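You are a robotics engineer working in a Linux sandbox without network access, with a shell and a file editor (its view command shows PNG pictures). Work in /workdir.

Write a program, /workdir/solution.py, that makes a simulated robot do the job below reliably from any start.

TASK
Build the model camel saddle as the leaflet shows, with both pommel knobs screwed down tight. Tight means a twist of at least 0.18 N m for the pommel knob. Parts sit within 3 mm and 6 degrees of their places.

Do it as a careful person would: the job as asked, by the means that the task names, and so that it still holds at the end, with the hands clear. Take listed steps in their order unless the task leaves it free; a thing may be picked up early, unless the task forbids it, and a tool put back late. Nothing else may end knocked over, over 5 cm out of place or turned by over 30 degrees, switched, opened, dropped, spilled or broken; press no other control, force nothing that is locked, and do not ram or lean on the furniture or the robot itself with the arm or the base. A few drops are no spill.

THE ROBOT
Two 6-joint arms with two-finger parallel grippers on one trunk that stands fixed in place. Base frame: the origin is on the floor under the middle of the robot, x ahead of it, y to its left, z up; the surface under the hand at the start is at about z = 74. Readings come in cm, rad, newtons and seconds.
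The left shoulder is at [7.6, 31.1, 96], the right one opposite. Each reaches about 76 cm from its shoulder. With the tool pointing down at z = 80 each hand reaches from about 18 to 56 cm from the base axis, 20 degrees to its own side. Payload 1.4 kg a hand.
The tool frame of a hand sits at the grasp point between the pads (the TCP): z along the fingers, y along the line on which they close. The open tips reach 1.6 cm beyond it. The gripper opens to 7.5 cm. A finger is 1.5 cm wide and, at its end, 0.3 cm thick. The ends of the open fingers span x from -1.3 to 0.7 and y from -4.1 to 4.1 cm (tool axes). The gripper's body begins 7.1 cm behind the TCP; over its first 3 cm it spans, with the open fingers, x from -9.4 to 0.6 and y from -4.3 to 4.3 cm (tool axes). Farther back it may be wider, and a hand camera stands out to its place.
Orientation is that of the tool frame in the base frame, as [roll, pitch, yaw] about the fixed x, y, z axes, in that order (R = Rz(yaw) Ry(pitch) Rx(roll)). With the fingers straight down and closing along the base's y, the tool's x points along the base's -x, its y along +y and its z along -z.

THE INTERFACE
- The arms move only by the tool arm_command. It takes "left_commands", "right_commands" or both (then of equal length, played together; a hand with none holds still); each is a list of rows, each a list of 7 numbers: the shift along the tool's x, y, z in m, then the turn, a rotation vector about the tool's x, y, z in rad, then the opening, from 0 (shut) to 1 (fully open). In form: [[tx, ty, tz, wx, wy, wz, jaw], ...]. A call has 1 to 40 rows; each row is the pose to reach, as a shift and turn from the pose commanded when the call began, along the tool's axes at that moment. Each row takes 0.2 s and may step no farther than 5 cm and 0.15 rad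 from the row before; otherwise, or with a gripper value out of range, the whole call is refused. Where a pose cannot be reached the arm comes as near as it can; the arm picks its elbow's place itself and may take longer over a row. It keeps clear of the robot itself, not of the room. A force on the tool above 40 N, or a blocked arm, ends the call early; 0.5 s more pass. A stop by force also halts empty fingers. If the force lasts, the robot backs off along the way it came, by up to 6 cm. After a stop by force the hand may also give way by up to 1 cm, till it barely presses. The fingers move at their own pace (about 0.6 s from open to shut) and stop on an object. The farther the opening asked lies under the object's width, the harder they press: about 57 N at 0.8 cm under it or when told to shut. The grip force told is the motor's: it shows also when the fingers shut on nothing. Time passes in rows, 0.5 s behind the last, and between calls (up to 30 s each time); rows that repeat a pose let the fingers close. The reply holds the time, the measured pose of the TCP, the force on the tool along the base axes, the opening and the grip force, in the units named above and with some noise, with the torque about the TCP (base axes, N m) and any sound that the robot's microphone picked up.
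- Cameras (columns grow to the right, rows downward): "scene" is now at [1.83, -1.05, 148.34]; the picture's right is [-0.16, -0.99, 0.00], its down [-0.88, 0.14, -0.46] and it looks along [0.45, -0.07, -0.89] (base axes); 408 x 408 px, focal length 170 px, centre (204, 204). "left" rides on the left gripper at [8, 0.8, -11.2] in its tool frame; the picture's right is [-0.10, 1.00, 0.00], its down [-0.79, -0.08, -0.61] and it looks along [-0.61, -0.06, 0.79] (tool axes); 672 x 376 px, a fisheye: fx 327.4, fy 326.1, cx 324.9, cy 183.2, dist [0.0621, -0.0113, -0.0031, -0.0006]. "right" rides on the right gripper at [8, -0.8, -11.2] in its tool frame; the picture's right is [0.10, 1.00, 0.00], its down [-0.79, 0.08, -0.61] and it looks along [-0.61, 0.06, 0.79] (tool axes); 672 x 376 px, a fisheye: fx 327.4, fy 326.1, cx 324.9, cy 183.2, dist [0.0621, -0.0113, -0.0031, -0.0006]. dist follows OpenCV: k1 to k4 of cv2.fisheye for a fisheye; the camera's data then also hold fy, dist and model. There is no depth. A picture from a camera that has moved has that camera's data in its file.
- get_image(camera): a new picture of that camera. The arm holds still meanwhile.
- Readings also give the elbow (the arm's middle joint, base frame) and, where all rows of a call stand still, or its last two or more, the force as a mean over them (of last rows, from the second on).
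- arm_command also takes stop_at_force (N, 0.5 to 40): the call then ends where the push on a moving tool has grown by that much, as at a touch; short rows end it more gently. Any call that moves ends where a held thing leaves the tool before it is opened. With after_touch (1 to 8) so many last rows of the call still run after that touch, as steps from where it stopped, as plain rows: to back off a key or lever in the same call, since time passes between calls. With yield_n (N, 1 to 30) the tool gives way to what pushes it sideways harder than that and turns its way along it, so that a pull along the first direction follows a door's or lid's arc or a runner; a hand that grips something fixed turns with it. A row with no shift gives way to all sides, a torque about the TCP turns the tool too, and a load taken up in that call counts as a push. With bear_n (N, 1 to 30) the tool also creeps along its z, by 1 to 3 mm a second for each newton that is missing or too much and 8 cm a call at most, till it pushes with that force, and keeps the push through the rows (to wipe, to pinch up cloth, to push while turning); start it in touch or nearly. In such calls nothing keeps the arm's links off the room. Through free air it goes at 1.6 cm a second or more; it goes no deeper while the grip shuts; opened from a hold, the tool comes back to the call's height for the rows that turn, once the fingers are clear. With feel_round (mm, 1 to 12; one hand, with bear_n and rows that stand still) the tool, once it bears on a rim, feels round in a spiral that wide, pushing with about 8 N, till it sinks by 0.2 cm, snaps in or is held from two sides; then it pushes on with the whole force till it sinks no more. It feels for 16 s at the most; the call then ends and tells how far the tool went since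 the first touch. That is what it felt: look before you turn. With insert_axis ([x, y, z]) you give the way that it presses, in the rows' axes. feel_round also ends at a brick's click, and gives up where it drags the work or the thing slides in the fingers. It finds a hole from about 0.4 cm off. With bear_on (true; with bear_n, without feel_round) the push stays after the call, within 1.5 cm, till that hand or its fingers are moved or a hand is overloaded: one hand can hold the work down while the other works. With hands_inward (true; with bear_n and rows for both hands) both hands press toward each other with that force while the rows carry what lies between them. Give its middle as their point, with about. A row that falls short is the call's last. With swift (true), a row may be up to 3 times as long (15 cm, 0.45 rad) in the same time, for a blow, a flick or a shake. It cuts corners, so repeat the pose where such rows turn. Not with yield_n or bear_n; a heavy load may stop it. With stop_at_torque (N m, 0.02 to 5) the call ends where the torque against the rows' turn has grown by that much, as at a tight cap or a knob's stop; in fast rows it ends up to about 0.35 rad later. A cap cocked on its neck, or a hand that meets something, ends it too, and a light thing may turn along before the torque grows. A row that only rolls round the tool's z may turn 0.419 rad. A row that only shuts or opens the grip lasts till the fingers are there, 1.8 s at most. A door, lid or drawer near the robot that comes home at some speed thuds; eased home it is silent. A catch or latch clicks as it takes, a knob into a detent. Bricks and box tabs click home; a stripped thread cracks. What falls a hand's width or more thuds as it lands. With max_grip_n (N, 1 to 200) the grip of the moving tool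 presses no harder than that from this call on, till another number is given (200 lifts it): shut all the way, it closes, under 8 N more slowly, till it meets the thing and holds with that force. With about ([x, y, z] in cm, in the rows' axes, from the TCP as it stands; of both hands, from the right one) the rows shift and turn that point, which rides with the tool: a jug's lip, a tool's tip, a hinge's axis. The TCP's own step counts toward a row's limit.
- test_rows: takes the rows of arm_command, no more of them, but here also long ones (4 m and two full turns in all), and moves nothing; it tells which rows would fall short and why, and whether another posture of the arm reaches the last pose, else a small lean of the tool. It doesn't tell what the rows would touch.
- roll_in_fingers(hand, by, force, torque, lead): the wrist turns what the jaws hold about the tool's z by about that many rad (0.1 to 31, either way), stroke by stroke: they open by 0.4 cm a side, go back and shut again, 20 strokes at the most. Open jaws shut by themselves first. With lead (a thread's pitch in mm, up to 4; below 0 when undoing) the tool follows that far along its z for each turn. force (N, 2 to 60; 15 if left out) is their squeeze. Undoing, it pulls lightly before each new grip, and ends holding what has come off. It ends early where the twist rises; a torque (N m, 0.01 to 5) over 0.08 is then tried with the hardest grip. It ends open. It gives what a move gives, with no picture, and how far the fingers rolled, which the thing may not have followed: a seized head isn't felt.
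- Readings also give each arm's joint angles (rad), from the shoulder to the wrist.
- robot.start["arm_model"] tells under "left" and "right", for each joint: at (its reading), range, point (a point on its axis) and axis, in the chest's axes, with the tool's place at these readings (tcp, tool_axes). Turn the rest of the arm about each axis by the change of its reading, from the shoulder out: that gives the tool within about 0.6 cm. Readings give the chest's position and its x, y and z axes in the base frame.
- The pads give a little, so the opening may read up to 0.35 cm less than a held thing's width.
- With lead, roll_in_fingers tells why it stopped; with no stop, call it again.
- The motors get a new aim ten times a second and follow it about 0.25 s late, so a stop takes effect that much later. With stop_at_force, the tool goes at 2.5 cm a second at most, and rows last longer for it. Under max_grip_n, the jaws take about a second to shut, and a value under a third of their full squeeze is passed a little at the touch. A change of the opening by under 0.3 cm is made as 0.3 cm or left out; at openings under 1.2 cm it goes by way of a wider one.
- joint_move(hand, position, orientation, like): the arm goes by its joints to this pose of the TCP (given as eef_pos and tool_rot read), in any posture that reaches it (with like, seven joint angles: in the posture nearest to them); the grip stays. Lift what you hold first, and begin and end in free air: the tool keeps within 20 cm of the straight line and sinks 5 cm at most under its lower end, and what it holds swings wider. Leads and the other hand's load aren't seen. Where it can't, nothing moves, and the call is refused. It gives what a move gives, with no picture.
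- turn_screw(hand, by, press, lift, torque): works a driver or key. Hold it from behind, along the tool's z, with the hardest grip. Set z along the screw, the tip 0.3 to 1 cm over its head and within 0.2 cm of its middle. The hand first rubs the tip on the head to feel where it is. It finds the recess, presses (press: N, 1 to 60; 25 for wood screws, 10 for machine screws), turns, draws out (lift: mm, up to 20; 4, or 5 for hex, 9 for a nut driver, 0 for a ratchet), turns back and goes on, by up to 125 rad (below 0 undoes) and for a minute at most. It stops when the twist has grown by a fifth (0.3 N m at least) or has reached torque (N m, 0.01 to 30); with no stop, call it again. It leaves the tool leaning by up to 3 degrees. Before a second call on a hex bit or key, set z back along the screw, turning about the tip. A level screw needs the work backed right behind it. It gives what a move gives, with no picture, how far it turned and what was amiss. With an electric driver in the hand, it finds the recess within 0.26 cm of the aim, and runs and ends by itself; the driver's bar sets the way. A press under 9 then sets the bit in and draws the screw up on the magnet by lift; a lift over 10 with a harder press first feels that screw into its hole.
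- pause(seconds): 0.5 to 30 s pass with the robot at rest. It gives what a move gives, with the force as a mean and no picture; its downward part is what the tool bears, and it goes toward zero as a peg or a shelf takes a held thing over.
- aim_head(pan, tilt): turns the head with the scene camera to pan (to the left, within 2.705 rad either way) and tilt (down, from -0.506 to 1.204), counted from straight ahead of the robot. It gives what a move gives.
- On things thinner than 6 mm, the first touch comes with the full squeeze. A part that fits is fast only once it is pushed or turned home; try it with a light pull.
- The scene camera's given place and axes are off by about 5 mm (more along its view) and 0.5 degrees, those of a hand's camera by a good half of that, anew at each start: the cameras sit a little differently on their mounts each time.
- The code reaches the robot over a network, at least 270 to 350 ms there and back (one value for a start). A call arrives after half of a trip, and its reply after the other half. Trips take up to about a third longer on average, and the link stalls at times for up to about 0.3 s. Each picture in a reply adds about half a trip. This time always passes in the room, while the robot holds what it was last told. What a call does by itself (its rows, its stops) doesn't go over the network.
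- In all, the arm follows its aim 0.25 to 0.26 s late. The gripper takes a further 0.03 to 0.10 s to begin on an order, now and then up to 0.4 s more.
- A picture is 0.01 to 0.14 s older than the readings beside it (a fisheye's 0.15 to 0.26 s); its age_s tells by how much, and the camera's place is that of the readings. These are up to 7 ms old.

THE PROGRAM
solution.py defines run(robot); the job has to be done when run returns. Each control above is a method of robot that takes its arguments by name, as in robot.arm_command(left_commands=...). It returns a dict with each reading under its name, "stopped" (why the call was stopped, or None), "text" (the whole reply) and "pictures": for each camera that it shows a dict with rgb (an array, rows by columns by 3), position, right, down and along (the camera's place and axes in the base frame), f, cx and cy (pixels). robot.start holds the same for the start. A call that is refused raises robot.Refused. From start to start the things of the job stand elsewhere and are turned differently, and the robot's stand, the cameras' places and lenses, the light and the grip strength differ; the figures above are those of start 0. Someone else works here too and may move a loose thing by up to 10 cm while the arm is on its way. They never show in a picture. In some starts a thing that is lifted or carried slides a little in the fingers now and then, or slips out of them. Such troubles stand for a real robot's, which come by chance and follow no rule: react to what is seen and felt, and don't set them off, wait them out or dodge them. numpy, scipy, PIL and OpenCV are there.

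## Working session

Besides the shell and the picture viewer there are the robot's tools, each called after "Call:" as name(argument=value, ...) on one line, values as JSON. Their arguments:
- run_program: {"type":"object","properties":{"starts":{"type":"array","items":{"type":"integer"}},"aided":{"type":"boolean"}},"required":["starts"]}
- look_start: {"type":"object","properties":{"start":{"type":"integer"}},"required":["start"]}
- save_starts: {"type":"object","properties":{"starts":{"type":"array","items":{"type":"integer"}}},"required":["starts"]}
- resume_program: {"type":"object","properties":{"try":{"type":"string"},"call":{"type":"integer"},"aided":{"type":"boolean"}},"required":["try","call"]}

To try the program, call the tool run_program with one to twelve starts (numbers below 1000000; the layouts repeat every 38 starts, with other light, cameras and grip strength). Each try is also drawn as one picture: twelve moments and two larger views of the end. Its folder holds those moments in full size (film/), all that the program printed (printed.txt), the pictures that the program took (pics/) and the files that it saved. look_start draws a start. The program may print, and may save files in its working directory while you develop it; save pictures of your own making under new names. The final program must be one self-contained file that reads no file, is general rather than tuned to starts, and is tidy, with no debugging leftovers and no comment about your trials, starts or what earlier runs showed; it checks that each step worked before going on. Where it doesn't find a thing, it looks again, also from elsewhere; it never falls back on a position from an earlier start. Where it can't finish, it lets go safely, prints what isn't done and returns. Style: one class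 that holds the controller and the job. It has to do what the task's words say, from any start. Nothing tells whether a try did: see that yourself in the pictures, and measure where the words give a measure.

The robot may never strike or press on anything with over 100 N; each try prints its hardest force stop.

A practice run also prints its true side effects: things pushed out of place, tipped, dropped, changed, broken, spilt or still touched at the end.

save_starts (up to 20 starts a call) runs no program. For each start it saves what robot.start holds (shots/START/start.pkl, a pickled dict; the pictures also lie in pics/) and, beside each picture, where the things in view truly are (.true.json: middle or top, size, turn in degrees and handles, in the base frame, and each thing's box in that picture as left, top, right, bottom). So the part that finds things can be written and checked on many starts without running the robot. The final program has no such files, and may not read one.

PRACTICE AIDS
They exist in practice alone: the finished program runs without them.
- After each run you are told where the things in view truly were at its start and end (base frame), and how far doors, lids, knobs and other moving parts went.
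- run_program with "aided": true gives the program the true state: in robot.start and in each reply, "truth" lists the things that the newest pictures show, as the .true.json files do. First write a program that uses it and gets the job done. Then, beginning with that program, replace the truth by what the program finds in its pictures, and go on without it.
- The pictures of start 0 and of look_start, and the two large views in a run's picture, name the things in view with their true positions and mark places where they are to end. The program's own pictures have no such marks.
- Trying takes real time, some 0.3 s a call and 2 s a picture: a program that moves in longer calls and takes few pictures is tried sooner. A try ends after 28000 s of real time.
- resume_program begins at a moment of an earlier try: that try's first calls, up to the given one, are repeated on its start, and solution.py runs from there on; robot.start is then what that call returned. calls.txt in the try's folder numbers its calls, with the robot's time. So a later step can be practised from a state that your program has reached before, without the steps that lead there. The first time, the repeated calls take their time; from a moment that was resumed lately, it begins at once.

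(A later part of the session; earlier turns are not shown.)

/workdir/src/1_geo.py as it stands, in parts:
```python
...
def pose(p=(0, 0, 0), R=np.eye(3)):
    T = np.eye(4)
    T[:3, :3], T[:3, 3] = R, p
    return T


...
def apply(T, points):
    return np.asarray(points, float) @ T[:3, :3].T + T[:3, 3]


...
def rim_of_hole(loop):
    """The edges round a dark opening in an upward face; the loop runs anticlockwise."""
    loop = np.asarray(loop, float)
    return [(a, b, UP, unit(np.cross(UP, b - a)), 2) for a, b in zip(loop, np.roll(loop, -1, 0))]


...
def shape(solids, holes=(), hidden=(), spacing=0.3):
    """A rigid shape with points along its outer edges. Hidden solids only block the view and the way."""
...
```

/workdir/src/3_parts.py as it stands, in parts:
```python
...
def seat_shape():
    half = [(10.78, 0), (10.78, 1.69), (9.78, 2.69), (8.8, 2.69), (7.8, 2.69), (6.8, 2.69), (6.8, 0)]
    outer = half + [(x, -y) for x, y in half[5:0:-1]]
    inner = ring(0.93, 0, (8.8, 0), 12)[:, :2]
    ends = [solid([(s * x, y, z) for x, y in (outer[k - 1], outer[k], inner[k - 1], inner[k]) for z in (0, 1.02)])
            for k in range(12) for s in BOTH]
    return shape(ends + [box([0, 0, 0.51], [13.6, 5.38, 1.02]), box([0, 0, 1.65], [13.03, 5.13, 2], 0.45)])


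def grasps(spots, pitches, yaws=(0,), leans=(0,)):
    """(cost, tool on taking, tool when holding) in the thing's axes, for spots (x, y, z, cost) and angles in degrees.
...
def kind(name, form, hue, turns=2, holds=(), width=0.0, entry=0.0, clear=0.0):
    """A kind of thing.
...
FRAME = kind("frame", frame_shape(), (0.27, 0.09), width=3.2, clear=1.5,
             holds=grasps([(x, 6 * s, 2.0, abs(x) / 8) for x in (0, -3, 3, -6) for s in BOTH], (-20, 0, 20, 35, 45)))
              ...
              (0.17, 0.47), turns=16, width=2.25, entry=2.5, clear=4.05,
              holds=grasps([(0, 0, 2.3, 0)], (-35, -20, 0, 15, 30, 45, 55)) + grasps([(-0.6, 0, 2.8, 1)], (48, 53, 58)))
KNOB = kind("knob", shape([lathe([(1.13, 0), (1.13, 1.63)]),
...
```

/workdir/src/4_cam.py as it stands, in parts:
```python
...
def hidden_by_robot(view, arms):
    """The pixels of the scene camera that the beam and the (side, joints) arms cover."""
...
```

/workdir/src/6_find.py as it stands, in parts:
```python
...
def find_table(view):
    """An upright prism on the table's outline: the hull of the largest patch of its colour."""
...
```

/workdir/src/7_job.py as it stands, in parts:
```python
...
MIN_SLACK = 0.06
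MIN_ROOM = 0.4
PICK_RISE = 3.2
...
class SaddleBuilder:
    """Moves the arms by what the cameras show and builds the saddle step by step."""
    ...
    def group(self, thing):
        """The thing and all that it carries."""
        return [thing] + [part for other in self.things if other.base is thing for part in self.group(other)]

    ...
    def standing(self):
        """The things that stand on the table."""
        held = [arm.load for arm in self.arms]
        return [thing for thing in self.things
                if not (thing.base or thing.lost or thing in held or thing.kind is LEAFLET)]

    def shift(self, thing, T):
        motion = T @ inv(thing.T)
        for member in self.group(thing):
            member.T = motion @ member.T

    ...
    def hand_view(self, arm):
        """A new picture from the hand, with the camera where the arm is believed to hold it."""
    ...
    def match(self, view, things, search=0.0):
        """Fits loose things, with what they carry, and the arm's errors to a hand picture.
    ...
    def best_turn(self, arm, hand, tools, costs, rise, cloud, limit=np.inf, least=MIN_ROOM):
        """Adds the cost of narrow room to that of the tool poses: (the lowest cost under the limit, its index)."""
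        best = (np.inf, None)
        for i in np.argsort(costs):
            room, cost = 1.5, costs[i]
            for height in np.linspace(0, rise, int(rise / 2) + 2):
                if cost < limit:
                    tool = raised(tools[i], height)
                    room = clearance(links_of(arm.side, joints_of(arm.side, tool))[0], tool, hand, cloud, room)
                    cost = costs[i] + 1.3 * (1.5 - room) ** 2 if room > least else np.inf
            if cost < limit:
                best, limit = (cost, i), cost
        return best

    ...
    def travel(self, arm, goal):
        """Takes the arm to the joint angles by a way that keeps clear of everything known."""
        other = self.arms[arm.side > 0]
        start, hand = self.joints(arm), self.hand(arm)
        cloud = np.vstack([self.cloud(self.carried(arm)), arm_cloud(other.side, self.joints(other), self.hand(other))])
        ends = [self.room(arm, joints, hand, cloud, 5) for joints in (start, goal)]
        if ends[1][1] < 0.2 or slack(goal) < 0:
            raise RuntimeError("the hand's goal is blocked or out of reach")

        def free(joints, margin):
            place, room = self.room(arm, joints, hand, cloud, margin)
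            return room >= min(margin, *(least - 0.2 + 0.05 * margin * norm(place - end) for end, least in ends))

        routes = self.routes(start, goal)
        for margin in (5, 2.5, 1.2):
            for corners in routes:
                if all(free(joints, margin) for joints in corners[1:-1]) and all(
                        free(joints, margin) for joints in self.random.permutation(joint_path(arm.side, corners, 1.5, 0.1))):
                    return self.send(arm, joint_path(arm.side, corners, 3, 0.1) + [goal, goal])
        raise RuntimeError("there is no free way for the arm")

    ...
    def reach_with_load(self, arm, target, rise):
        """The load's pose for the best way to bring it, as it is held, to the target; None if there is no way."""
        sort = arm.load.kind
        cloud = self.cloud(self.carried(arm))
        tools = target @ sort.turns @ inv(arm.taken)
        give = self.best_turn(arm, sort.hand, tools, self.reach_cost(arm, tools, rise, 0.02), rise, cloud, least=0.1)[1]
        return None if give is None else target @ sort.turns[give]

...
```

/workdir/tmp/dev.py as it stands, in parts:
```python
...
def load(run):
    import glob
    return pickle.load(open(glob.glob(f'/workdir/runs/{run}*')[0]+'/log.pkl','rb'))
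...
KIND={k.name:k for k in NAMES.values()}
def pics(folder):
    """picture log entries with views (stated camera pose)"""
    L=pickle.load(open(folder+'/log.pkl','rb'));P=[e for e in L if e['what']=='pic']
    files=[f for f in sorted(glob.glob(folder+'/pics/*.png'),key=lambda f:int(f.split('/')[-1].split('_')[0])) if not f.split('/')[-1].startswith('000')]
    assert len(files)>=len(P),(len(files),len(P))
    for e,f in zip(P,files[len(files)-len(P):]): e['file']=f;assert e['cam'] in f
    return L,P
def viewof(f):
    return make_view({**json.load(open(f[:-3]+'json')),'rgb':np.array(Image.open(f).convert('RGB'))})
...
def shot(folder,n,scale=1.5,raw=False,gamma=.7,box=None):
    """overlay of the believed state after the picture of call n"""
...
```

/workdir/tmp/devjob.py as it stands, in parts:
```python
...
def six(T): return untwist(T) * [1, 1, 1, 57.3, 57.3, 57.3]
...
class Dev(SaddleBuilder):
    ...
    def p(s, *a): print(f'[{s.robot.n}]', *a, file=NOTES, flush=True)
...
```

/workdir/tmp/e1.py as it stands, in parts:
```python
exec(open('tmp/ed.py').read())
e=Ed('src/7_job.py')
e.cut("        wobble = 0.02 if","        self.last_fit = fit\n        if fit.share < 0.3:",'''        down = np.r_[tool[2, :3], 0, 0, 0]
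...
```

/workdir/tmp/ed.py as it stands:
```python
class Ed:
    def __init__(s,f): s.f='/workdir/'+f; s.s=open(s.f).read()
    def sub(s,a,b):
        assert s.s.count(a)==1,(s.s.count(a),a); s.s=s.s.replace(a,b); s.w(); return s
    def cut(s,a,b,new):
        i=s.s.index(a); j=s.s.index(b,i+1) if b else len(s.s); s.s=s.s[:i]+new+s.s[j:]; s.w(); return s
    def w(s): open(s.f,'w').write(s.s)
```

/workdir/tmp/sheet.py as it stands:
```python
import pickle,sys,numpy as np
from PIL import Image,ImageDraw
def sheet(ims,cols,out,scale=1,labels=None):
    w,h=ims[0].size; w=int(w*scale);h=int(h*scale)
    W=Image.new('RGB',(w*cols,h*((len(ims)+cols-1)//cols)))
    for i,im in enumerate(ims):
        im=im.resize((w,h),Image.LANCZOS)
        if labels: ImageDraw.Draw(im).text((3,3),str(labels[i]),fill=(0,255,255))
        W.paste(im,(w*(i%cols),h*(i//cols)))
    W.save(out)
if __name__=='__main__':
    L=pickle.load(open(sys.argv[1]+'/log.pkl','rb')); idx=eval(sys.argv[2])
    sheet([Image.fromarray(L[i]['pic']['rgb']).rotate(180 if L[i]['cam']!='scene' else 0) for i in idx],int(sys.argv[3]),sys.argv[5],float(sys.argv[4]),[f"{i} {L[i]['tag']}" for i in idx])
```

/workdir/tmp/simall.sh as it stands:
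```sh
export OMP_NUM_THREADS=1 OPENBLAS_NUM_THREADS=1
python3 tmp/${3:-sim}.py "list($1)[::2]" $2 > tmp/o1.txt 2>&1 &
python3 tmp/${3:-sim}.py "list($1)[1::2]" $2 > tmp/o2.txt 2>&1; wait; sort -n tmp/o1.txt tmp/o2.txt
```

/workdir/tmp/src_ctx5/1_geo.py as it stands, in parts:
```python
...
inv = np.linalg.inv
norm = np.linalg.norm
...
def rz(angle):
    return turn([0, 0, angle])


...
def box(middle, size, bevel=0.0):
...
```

```bash
cd /workdir && python3 - <<'E'
exec(open('tmp/ed.py').read())
e=Ed('src/3_parts.py')
e.s=e.s.replace("grasps([(-0.6, 0, 2.8, 1)], (48, 53, 58))","grasps([(-0.8, 0, 3.0, 1)], (46, 49, 53, 58))");e.w()
e=Ed('src/7_job.py')
e.sub("MIN_ROOM = 0.4","MIN_ROOM = 0.15")
e.sub("cost = costs[i] + 1.3 * (1.5 - room) ** 2 if room > least else np.inf","cost = costs[i] + (1.5 - room) ** 2 + 8 * max(0.55 - room, 0) if room > least else np.inf")
e.sub("least=0.1)[1]","least=0.0)[1]").sub("ends[1][1] < 0.2 or","ends[1][1] < 0 or")
E
(bash tmp/simall.sh "range(38)" 1 > tmp/all1.txt 2>&1 &) ; sleep 1; ls runs/023_start2 runs/023_start2/pics | head -20; cat runs/023_start2/notes.txt | cut -c1-220 | head -60
```

```text
runs/023_start2:
calls.txt
film
film.png
log.pkl
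notes.txt
pics
printed.txt
solution.py

runs/023_start2/pics:
000_left.json
000_left.png
000_right.json
000_right.png
000_scene.json
000_scene.png
005_scene.json
005_scene.png
009_left.json
[12] calib l [ 0.1  -0.11  0.41] err [-0.   0.1 -0.2  0.2  0.1 -1.8]
[21] calib r [0.25 0.15 0.3 ] err [-0.  -0.1 -0.1 -0.3  1.7  3.3]
[50] surveyed
[50] PICK r side lattice [47. -3.] at [-1.5  0. ] pitch 0 yaw 0 cost 0.9
[94] PICK l side lattice [53. -2.] at [-2.  0.] pitch 40 yaw 180 cost 3.2
[133]   hold* side lattice 0.58 0.54 n60 c1 [ 0.2  -0.03  0.18 -0.07 -1.42  0.  ] true-believed [ 0.06 -0.01 -0.02] yaw 0.0 tilt 0/0.4
[149] INSERT tries 2 true-believed [-0.02  0.04  0.  ] yaw 0.2 tilt 0/0.2
[149] PICK l arch [44. 44.] at [0. 0.] pitch 0 yaw 0 cost 2.2
[189] PICK l arch [48. 49.] at [0. 0.] pitch 15 yaw 0 cost 2.6
[228] PICK l seat [30. -7.] at [ 3. -0.] pitch 0 yaw 180 cost 1.3
[238]   match l cam [-0.  -0.  -0.  -0.2  0.   0.1] frame:0.77/0.54n83d0.0 icerack:0.72/0.67n89d0.1 seat!!:0.46/0.36n165d0.0 0.1s
[238]   match l cam [ 0. -0. -0.  0.  0.  0.] seat!!:0.47/0.39n165d0.0 0.1s
[238] TROUBLE look:1046 < come_down:1333 < come_down:1771 < grip:1347 < pick:1358 < pick:1777 < fetch:1627
[244] found seat [29.6 -7. ] left moved 0.1 err 0.3
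[244] surveyed
[244] PICK l seat [30. -7.] at [ 3. -0.] pitch 0 yaw 180 cost 1.3
[253]   match l cam [-0.1 -0.  -0.  -0.1 -0.   0.1] frame:0.80/0.46n73d0.1 icerack:0.73/0.69n88d0.1 seat!!:0.46/0.31n162d0.0 0.1s
[253]   match l cam [ 0. -0.  0.  0. -0. -0.] seat!!:0.46/0.32n162d0.0 0.1s
[253] TROUBLE look:1046 < come_down:1333 < come_down:1771 < grip:1347 < pick:1358 < pick:1777 < fetch:1627
[259] found seat [29.5 -7. ] left moved 0.1 err 0.3
[259] surveyed
[259] PICK l seat [30. -7.] at [ 3. -0.] pitch 0 yaw 180 cost 1.9
[268]   match l cam [-0.1 -0.  -0.  -0.2  0.   0.1] frame:0.76/0.45n84d0.1 icerack:0.71/0.66n88d0.1 seat!!:0.45/0.29n163d0.0 0.1s
[268]   match l cam [-0.  0.  0.  0.  0.  0.] seat!!:0.44/0.32n164d0.0 0.1s
[268] TROUBLE look:1046 < come_down:1333 < come_down:1771 < grip:1347 < pick:1358 < pick:1777 < fetch:1627
[274] found seat [29.5 -7.1] left moved 0.1 err 0.4
[274] surveyed
[274] PICK l seat [30. -7.] at [ 1. -0.] pitch 10 yaw 180 cost 2.5
[293]  down 3 more; miss [ 0.01  0.05 -0.02] [-0.02  0.13 -0.23] 
[352] INSERT tries 4 true-believed [0.56 0.15 0.06] yaw 1.0 tilt 0/0.0
[352] PICK l collar [44. 29.] at [0. 0.] pitch 0 yaw 0 cost 1.0
[388] PICK l collar [25. 44.] at [0. 0.] pitch 0 yaw 68 cost 1.8
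[408]  down 3 more; miss [0.02 0.03 0.02] [ 0.1  -0.08  0.08] 
[435] PICK r knob [ 64. -14.] at [0. 0.] pitch 45 yaw 45 cost 2.0
[456] SET DOWN [ 40. -12.  74.] -23
[459]   match r cam [ 0.  -0.5  0.3  0.2  0.2 -0.5] frame!!:0.32/0.29n528d0.0 icerack!!:0.13/0.11n102d0.0 knob:0.79/0.78n50d0.1 0.9s
[464]   match r cam [-0.2 -0.1 -0.2  0.6  0.4 -1.2] frame!!:0.36/0.34n513d0.0 icerack:0.75/0.75n135d0.1 knob:0.74/0.70n48d0.3 knob:0.83/0.79n51d0.1 1.0s
[464] PICK r knob [ 40. -12.] at [0. 0.] pitch 0 yaw 45 cost 0.9
[482] SET DOWN [36. -4. 74.] 0
[489] PICK l knob [36. -4.] at [0. 0.] pitch 0 yaw -45 cost 0.5
[502]   match l cam [ 0.  -0.  -0.1 -0.  -0.1 -0.1] frame:0.68/0.62n91d0.0 icerack:0.64/0.54n119d0.0 knob!!:0.45/0.39n52d0.0 0.1s
[502]   match l cam [ 0.  0. -0. -0. -0. -0.] knob!!:0.44/0.38n52d0.0 0.1s
[502] TROUBLE look:1046 < come_down:1333 < come_down:1771 < grip:1347 < pick:1358 < pick:1777 < fetch:1627
[517] found knob [36.  -3.9] left moved 0.1 err 0.2
[517] surveyed
[517] PICK l knob [36. -4.] at [0. 0.] pitch 0 yaw -45 cost 0.5
[528]   match l cam [-0.  -0.  -0.  -0.1  0.   0.1] frame:0.68/0.61n83d0.0 icerack:0.65/0.57n111d0.0 knob!!:0.43/0.41n52d0.0 0.1s
[528]   match l cam [-0.  0.  0.  0.  0.  0.] knob!!:0.43/0.41n52d0.0 0.1s
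[528] TROUBLE look:1046 < come_down:1333 < come_down:1771 < grip:1347 < pick:1358 < pick:1777 < fetch:1627
[539] found knob [36.1 -3.8] right moved 0.1 err 0.1
[539] surveyed
[539] PICK l knob [36. -4.] at [0. 0.] pitch 0 yaw -45 cost 1.2
[551]   match l cam [ 0.  0. -0.  0. -0. -0.] frame:0.67/0.61n90d0.0 icerack:0.63/0.53n119d0.0 knob!!:0.45/0.38n52d0.0 0.1s
[551]   match l cam [ 0. -0.  0.  0. -0. -0.] knob!!:0.42/0.36n52d0.0 0.1s
[551] TROUBLE look:1046 < come_down:1333 < come_down:1771 < grip:1347 < pick:1358 < pick:1777 < fetch:1627
[563] found knob [36.1 -3.9] right moved 0.1 err 0.1
[563] surveyed
[563] PICK l knob [36. -4.] at [0. 0.] pitch 0 yaw -45 cost 2.1
[577]   match l cam [-0.  -0.  -0.  -0.1  0.   0.1] frame:0.65/0.52n82d0.0 icerack:0.68/0.59n108d0.0 knob!!:0.42/0.40n53d0.0 0.1s
[577]   match l cam [ 0.  0. -0. -0. -0. -0.] knob!!:0.43/0.40n53d0.0 0.1s
```

```bash
cd /workdir && python3 - <<'E'
exec(open('tmp/ed.py').read())
e=Ed('src/3_parts.py')
e.sub('''    return shape(ends + [box([0, 0, 0.51], [13.6, 5.38, 1.02]), box([0, 0, 1.65], [13.03, 5.13, 2], 0.45)])''','''    diamond = np.array([[1, 0, 0], [0, 0.92, 0], [-1, 0, 0], [0, -0.92, 0]])
    pattern = [edge for x in 2.62 * np.arange(-2, 3) for loop in (0.71 * diamond, 1.29 * diamond[::-1])
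               for edge in rim_of_hole(loop + [x, 0, 2.7])]
    return shape(ends + [box([0, 0, 0.51], [13.6, 5.38, 1.02]), box([0, 0, 1.65], [13.03, 5.13, 2], 0.45)], pattern)''')
E
cat > tmp/t.py <<'E'
exec(open('/workdir/tmp/dev.py').read())
ims=[shot('runs/023_start2',n,1.5,box=(100,0,560,376)) for n in (238,502,459)]+[shot('runs/023_start2',n,1.5,raw=True,box=(100,0,560,376)) for n in (238,502,459)]
sheet(ims,3,'tmp/v.png',1,['']*6)
E
python3 tmp/t.py
```

```text
(no output)
```

View /workdir/tmp/v.png

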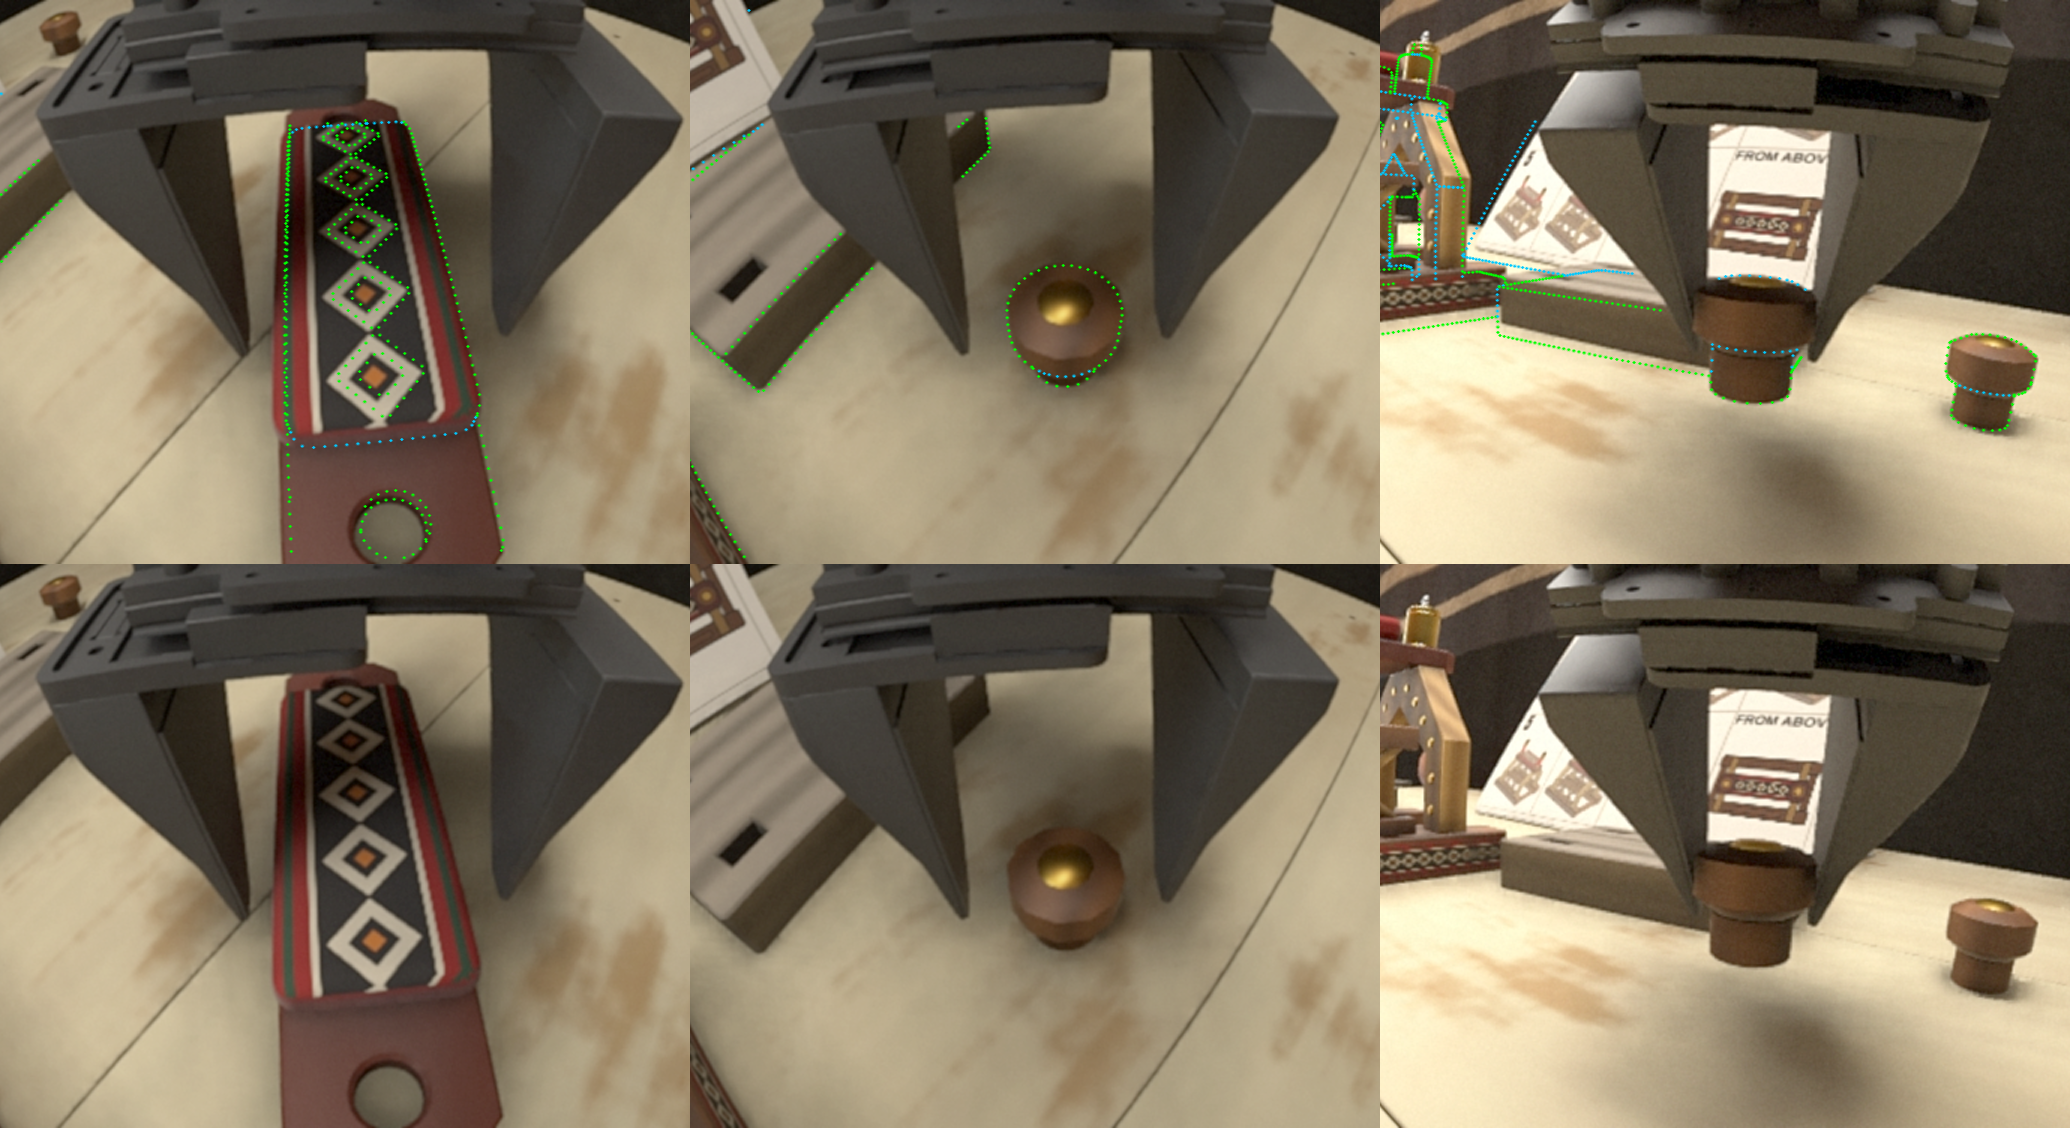

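```bash
cd /workdir && cat > tmp/replay.py <<'E'
exec(open('/workdir/tmp/dev.py').read())
import copy
START=pickle.load(open('/workdir/shots/0/start.pkl','rb'))
class Fake:
    class Refused(Exception): pass
    start=START
class Re(SaddleBuilder):
    def picture(s,c): return viewof(s.file)
def restore(e,table):
    s=Re(Fake());s.file=e['file'];s.table=table
    s.things=[Record(**dict(t,tag=object(),kind=KIND[t['kind']])) for t in e['things']]
    for t in s.things: t.base=None if t.base is None else s.things[t.base]
    for a,d in zip(s.arms,e['arms']):
        vars(a).update(d);a.load=None if a.load is None else s.things[a.load]
    s.frame=next(t for t in s.things if t.kind is FRAME)
    return s,s.arms[e['cam']=='right']
def table_of(P):
    e=[p for p in P if p['cam']=='scene'][0];v=viewof(e['file'])
    v.blind=hidden_by_robot(v,[(s,np.array([1.2*s,0,1.7,1.2,0,0])) for s in (1,-1)]);return find_table(v)
def cases(folders,every=1):
    for d in folders:
        L,P=pics(d);tab=table_of(P);M={e['n'] for e in L if e['what']=='match'}
        for e in [e for e in P if e['n'] in M and e['cam']!='scene'][::every]: yield d,e,tab,L
def target(s,arm):
    tool=s.tool(arm)[:3,3]
    return min(s.standing(),key=lambda t:min(norm(apply(p.T,p.kind.form.cloud)-tool,axis=1).min() for p in s.group(t)))
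def main(folders,out,every):
    R=[];rng=np.random.default_rng(0)
    for d,e,tab,L in cases(folders,every):
        for neg in (0,1):
            s,arm=restore(e,tab)
            if not s.standing(): continue
            t=target(s,arm);T0=t.T;v=s.hand_view(arm);C=v.T;t0=time.time()
            near=norm((t.T-s.tool(arm))[:2,3])<12
            if neg:
                if not near or t.kind is FRAME and len(s.group(t))>1: continue
                s.shift(t,pose(rz(rng.uniform(0,7))@[rng.uniform(4,9),0,0])@t.T@pose(R=rz(rng.normal(0,.2))))
            s.match(v,s.standing(),*ARGS)
            if t.seen is False: t.doubt=1.;s.match(v,[t],*ARGS)
            R.append(dict(d=d,n=e['n'],neg=neg,near=near,kind=t.kind.name+str(len(s.group(t))),seen=t.seen,share=t.found.share,worst=t.found.worst,amount=t.found.amount,
                          moved=norm((t.T-T0)[:3,3]),cam=six(inv(C)@v.T),time=time.time()-t0,others=[(o.kind.name,o.found.share,o.found.worst,o.seen) for o in s.standing() if o is not t and o.seen is not None]))
    pickle.dump(R,open(out,'wb'))
ARGS=(2.5,) if 'search' in SaddleBuilder.match.__code__.co_varnames[:5] else ()
if __name__=='__main__':
    F=sorted(glob.glob('runs/'+sys.argv[1]));main(F,sys.argv[2],int(sys.argv[3]))
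E
cat > tmp/rstat.py <<'E'
import pickle,sys,numpy as np
np.set_printoptions(precision=2,suppress=True,linewidth=200)
R=[r for f in sys.argv[1:] for r in pickle.load(open(f,'rb'))]
for k in sorted({r['kind'] for r in R}):
    P=[r for r in R if r['kind']==k and not r['neg'] and r['near'] and r['seen'] is not None];N=[r for r in R if r['kind']==k and r['neg'] and r['seen'] is not None and not(r['seen'] and r['moved']<1)]
    q=lambda A,key,p:np.percentile([r[key] for r in A],p) if A else '-'
    print(f'{k:14s} pos {len(P)} miss {sum(not r["seen"] for r in P)} share',q(P,'share',[0,10,50]),'worst',q(P,'worst',[0,10,50]),f'| neg {len(N)} false {sum(r["seen"] for r in N)}',q(N,'share',[50,90,100]),q(N,'worst',[50,90,100]))
O=[o for r in R if not r['neg'] for o in r['others']];print('others',len(O),'unseen',sum(not o[3] for o in O),np.percentile([o[1] for o in O],[5,25,50]),'time',np.mean([r['time'] for r in R if not r['neg']]))
print('low:',[(r['d'][7:8]+r['d'][-1],r['n'],r['kind'],round(float(r['share']),2),round(float(r['worst']),2)) for r in sorted([r for r in R if not r['neg'] and r['seen'] is not None],key=lambda r:r['share']+r['worst'])[:10]])
print('high neg:',[(r['d'][7:8]+r['d'][-1],r['n'],r['kind'],round(float(r['share']),2),round(float(r['worst']),2),int(r['amount'])) for r in sorted([r for r in R if r['neg'] and r['seen'] is not None and not(r['seen'] and r['moved']<1)],key=lambda r:-r['share']-r['worst'])[:6]])
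E
sleep 420; cat tmp/all1.txt
```

```text
 0 ok 18s >Fl0(34,3,90) Lr0 Lr10 Al0 Al15 Sr10 Cl0 Cl15 Kr0s4.0 >Kr30(48,4,68) Kl0s4.2
 1 ok 22s >Fl0(34,3,105) Lr0 Lr0 Al0 Al15 Sr10 Cl0 Cl15 Kr0s4.1 >Kr30(48,8,23) Kl0s4.0
 2 ok 20s >Fl0(34,18,135) Ll20 Ll30 Al0 Al15 Sl0 Cl0 Cl0 >Kr0(36,-4,22) Kl0s4.2 >Kr45(36,-4,0) Kl0s4.1
 3 ok 20s >Fr0(29,6,90) Lr10 Lr0 Al0 Al0 Sl20 Cl0 Cl0 Kr0s4.2 >Kr0(28,-12,45) Kl0s4.1
 4 ok 24s >Cl0(28,28,0) >Fl0(29,3,90) Lr0 Lr0 Al0 Al15 Sr0 Cl0 Cl15 Kr0s4.2 >Kr30(44,8,135) Kl0s4.2
 5 ok 30s >Kr0(36,-44,135) >Fr35(36,-6,150) Lr0 Lr0 Al63c3.0 VIEW61 Al70c3.7 Sr-10 Cl0 Cl30 Kr0s4.2 Kr0s4.2
 6 ok 17s >Fl0(34,21,120) Ll30 Lr30 Al0 Al0 >Sr0(32,-16,135) Sl10 Cl0 Cl0 Kl0s4.2 Kl0s4.0
 7 ok 14s >Fl0(32,12,75) Lr10 Lr10 Al0 Al0 Sl0 Cl0 Cl0 Kr0s4.0 >Kr55(48,20,45)c2.6 Kl0s4.2
 8 ok 21s >Sr0(28,-44,135) >Fl0(29,-9,90) Lr0 Lr0 Al15 Al30 VIEW69 Sr0 Cl15 Cr-35 Kr0s4.2 Kr0s4.1
 9 ok 19s >Kl0(40,32,23) >Fl0(36,6,90) Lr30 Lr50 Al0 Al15 Sr10 Cl0 Cl15 Kl0s4.1 Kr0s4.1
10 ok 21s >Fr0(29,0,90) Lr0 Lr-20 Al15 Al15 Sr0 Cl0 Cl15 Kr0s4.1 >Kr30(44,4,0) Kl0s4.0
11 ok 11s >Fl0(29,12,90) Lr0 Lr20 Al0 Al0 Sr20 Cl0 Cl0 Kl0s4.3 Kl0s4.1
12 ok 29s >Sr10(52,-36,0) >Fl0(34,9,60) Lr0 Lr10 Al0 Al-15 Sr10 Cl0 Cl0 Kr0s4.1 >Kr30(24,-8,112) Kl0s4.0
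13 FAIL 25s >Fl0(34,3,120) Ll60 Ll60c2.8 Al0 Al15 Sr40c2.6 VIEW40 Cl0 Cl15 Kl0s4.1 Kr0 !the_hand's_goal_is_blocked_or_out_@approach<approach
14 ok 25s Ll20 Lr30 Al0 Al0 Sl0~14c6.7 Cl0 Cl0 >Kr0(24,-8,158) Kl0s4.0 >Kr45(24,-8,68) Kl0s4.1
15 ok 26s >Fl0(34,6,105) Lr0 Lr10 Al0 Al15 Sr20 Cl15 >Cl-20(24,28,22) Cl0 Kl0s4.2 Kr0s4.1
16 ok 16s >Fl0(29,6,90) Lr0 Lr0 Al0 Al0 Sr10 Cl0 Cl0 Kl0s4.2 Kr0s4.2
17 ok 17s >Fl0(29,15,90) Lr0 Lr20 Al0 Al0 Sl10 Cl0 Cl0 Kl0s4.0 >Kr30(44,4,0) Kl0s4.1
18 ok 27s >Cl0(36,28,0) >Cl0(32,40,158) >Fl0(36,9,90) Lr0 Lr30 Al15 Al-15 Sr20 Cl0 Cl15 Kr0s4.2 >Kl55(52,20,22)c2.6 Kl0s4.2
19 ok 22s >Fl0(36,6,60) Lr10 Lr10 Al0 Al0 Sr10 Cl0 Cl58c3.9 Kr0s4.2 >Kr30(24,-12,135) Kl0s4.1
20 ok 27s >Sl0(36,44,45) >Fl20(34,-15,90) Lr0 Lr-10 Al15 Al45 VIEW19 Sl30 Cr0 Cl15 Kr0s4.2 >Kl45(32,4,22) Kr0s4.2
21 ok 19s >Fl0(39,21,90) Lr30 Ll30 Al0 Al0 Sl0 Cl0 Cl0 >Kr0(36,-4,90) Kl0s4.2 >Kr0(36,-4,135) Kl0s4.2
22 ok 17s >Fl0(29,3,90) Lr10 Lr50 Al0 Al0 Sr0 Cl0 Cl15 Kr0s4.2 >Kr30(44,4,113) Kl0s4.1
23 ok 17s >Fl0(29,3,90) Lr0 Lr0 Al0 Al0 Sr0 Cl15 Cl-35 Kr0s4.1 >Kr30(44,8,0) Kl0s4.2
24 ok 19s Ll10 Ll20 Al0 Al0 Sl0 Cl0 Cl-35 >Kr0(28,-12,112) Kl0s4.0 >Kr0(28,-8,112) Kl0s4.0
25 ok 23s >Fl0(36,0,75) Lr0 Lr20 Al0 Al15 Sl20 Cl0 Cl15 Kr0s4.2 >Kr0(24,-16,23) Kl0s4.0
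26 ok 25s >Cr0(36,-20,158) >Fl0(34,6,75) Lr0 Lr10 Al0 Al15 Sr10 Cl0 Cr0 Kr0s4.1 >Kr30(28,-12,68) Kl0s4.1
27 ok 14s >Fl0(29,18,90) Ll20 Ll30 Al0 Al15 Sr30 Cl0 Cl-35 Kl0s4.3 Kl0s4.1
28 ok 18s >Fl0(36,15,15) Ll30 Ll40 Al15 Al0 Sl10 Cl0 Cl0 Kl0s4.2 >Kr0(32,-8,68) Kl0s4.3
29 ok 17s >Fl0(32,6,75) Lr0 Lr10 Al0 Al15 Sr20 Cl0 Cr30 Kr0s4.1 >Kr30(44,-0,158) Kl0s4.1
30 ok 24s >Cr0(28,-12,112) >Fl0(29,6,90) Lr0 Lr0 Al15 Al-15 Sr10 Cl0 Cr0 Kr0s4.1 >Kr45(44,8,90)c3.2 Kl0s4.2
31 ok 31s >Kr0(44,-16,135) >Cl0(32,40,0) >Fl0(36,3,90) Lr20 Lr50 Al0 Al15 Sr10 Cl0 Cl30 Kr0s4.1 >Kr0(32,-16,67) Kl0s4.1
32 ok 30s >Sr0(52,-32,0) >Kr0(36,-28,0) >Kr0(36,-20,23) >Fl20(42,0,90) Lr20~15c3.3 Lr0~22c4.2 Al0 Al30 Sr20 Cl15 Cl30 Kr0s4.2 >Kr30(36,20,45) Kl0s4.2
33 ok 20s >Fl0(32,6,105) Lr0 Lr-10 Al0 Al15 Sr10 Cl0 Cl15 Kr0s4.2 >Kr45(48,12,90) Kl0s4.2
34 ok 22s >Cl0(28,44,68) >Fl0(32,9,75) Lr10 Lr10 Al0 Al0 Sl0 Cl0 Cl0 Kr0s4.1 >Kr30(44,4,158) Kl0s4.0
35 ok 19s >Fl0(32,15,105) Lr10 Ll40 Al0 Al0 Sl0 Cl0 Cl0 >Kr0(28,-8,68) Kl0s4.1 >Kr0(36,-4,90) Kl0s4.2
36 ok 19s >Fl0(36,3,75) Lr0 Lr20 Al0 Al15 Sr20 Cl0 Cl15 >Kr45(24,20,45) Kl0s4.1 >Kr45(48,-28,0) Kr0s4.1
37 ok 18s >Fl0(34,9,90) Lr0 Lr20 Al15 Al-15 Sl20 Cl0 Cl15 Kr0s4.0 >Kr58(48,16,158)c4.6 Kl0s4.1
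```

```bash
cd /workdir && ls tmp/replay.py tmp/rstat.py && cat > tmp/rep.sh <<'E'
export OMP_NUM_THREADS=1 OPENBLAS_NUM_THREADS=1
python3 tmp/replay.py "${2:-023_start[045]}" tmp/r1.pkl ${1:-4} & python3 tmp/replay.py "${3:-023_start[236]}" tmp/r2.pkl ${1:-4}; wait; python3 tmp/rstat.py tmp/r1.pkl tmp/r2.pkl
E
time bash tmp/rep.sh 4
```

```text
tmp/replay.py
tmp/rstat.py
arch rack2     pos 6 miss 0 share [0.65 0.67 0.7 ] worst [0.59 0.62 0.69] | neg 6 false 0 [0.11 0.15 0.17] [0.07 0.12 0.12]
arch rack3     pos 9 miss 0 share [0.71 0.71 0.76] worst [0.68 0.68 0.72] | neg 9 false 0 [0.16 0.43 0.45] [0.14 0.31 0.34]
collar1        pos 9 miss 0 share [0.54 0.54 0.59] worst [0.41 0.44 0.5 ] | neg 9 false 0 [0.02 0.14 0.26] [0.02 0.06 0.16]
frame1         pos 31 miss 0 share [0.74 0.76 0.81] worst [0.67 0.71 0.78] | neg 31 false 0 [0.16 0.51 0.59] [0.09 0.17 0.28]
frame10        pos 6 miss 0 share [0.68 0.7  0.71] worst [0.67 0.68 0.7 ] | neg 0 false 0 - -
frame2         pos 17 miss 0 share [0.61 0.61 0.64] worst [0.48 0.52 0.57] | neg 0 false 0 - -
frame3         pos 12 miss 0 share [0.62 0.64 0.71] worst [0.61 0.61 0.69] | neg 0 false 0 - -
frame4         pos 8 miss 0 share [0.69 0.69 0.75] worst [0.58 0.6  0.71] | neg 0 false 0 - -
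frame5         pos 11 miss 0 share [0.57 0.57 0.69] worst [0.41 0.42 0.62] | neg 0 false 0 - -
frame6         pos 6 miss 0 share [0.66 0.68 0.71] worst [0.61 0.63 0.68] | neg 0 false 0 - -
frame7         pos 5 miss 0 share [0.61 0.62 0.64] worst [0.56 0.58 0.62] | neg 0 false 0 - -
frame8         pos 2 miss 0 share [0.7  0.71 0.74] worst [0.65 0.66 0.71] | neg 0 false 0 - -
frame9         pos 9 miss 0 share [0.72 0.72 0.74] worst [0.7  0.71 0.73] | neg 0 false 0 - -
knob1          pos 21 miss 3 share [0.42 0.44 0.66] worst [0.37 0.39 0.61] | neg 20 false 0 [0.1  0.23 0.29] [0.05 0.19 0.24]
lattice rack1  pos 0 miss 0 share - worst - | neg 0 false 0 - -
lattice rack2  pos 15 miss 2 share [0.47 0.47 0.63] worst [0.35 0.38 0.59] | neg 15 false 0 [0.13 0.36 0.49] [0.11 0.18 0.24]
lattice rack3  pos 11 miss 0 share [0.62 0.67 0.69] worst [0.58 0.62 0.67] | neg 11 false 0 [0.2  0.5  0.55] [0.11 0.15 0.23]
seat1          pos 11 miss 0 share [0.5  0.61 0.66] worst [0.39 0.51 0.57] | neg 11 false 0 [0.17 0.27 0.32] [0.09 0.21 0.23]
others 521 unseen 11 [0.61 0.74 0.81] time 0.18740903173835533
low: [('32', 692, 'knob1', 0.42, 0.37), ('32', 502, 'knob1', 0.44, 0.38), ('34', 241, 'lattice rack2', 0.47, 0.36), ('34', 312, 'lattice rack2', 0.48, 0.35), ('32', 528, 'knob1', 0.43, 0.41), ('34', 223, 'lattice rack2', 0.47, 0.4), ('34', 206, 'lattice rack2', 0.48, 0.4), ('34', 187, 'lattice rack2', 0.48, 0.41), ('32', 281, 'seat1', 0.5, 0.39), ('32', 451, 'knob1', 0.5, 0.39)]
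high neg: [('35', 72, 'frame1', 0.53, 0.28, 214), ('34', 79, 'frame1', 0.59, 0.21, 340), ('36', 72, 'lattice rack3', 0.55, 0.23, 278), ('36', 158, 'arch rack3', 0.41, 0.34, 280), ('32', 158, 'arch rack3', 0.45, 0.3, 231), ('35', 90, 'lattice rack2', 0.49, 0.24, 160)]
real	1m14.232s
user	2m6.991s
sys	0m1.795s
```

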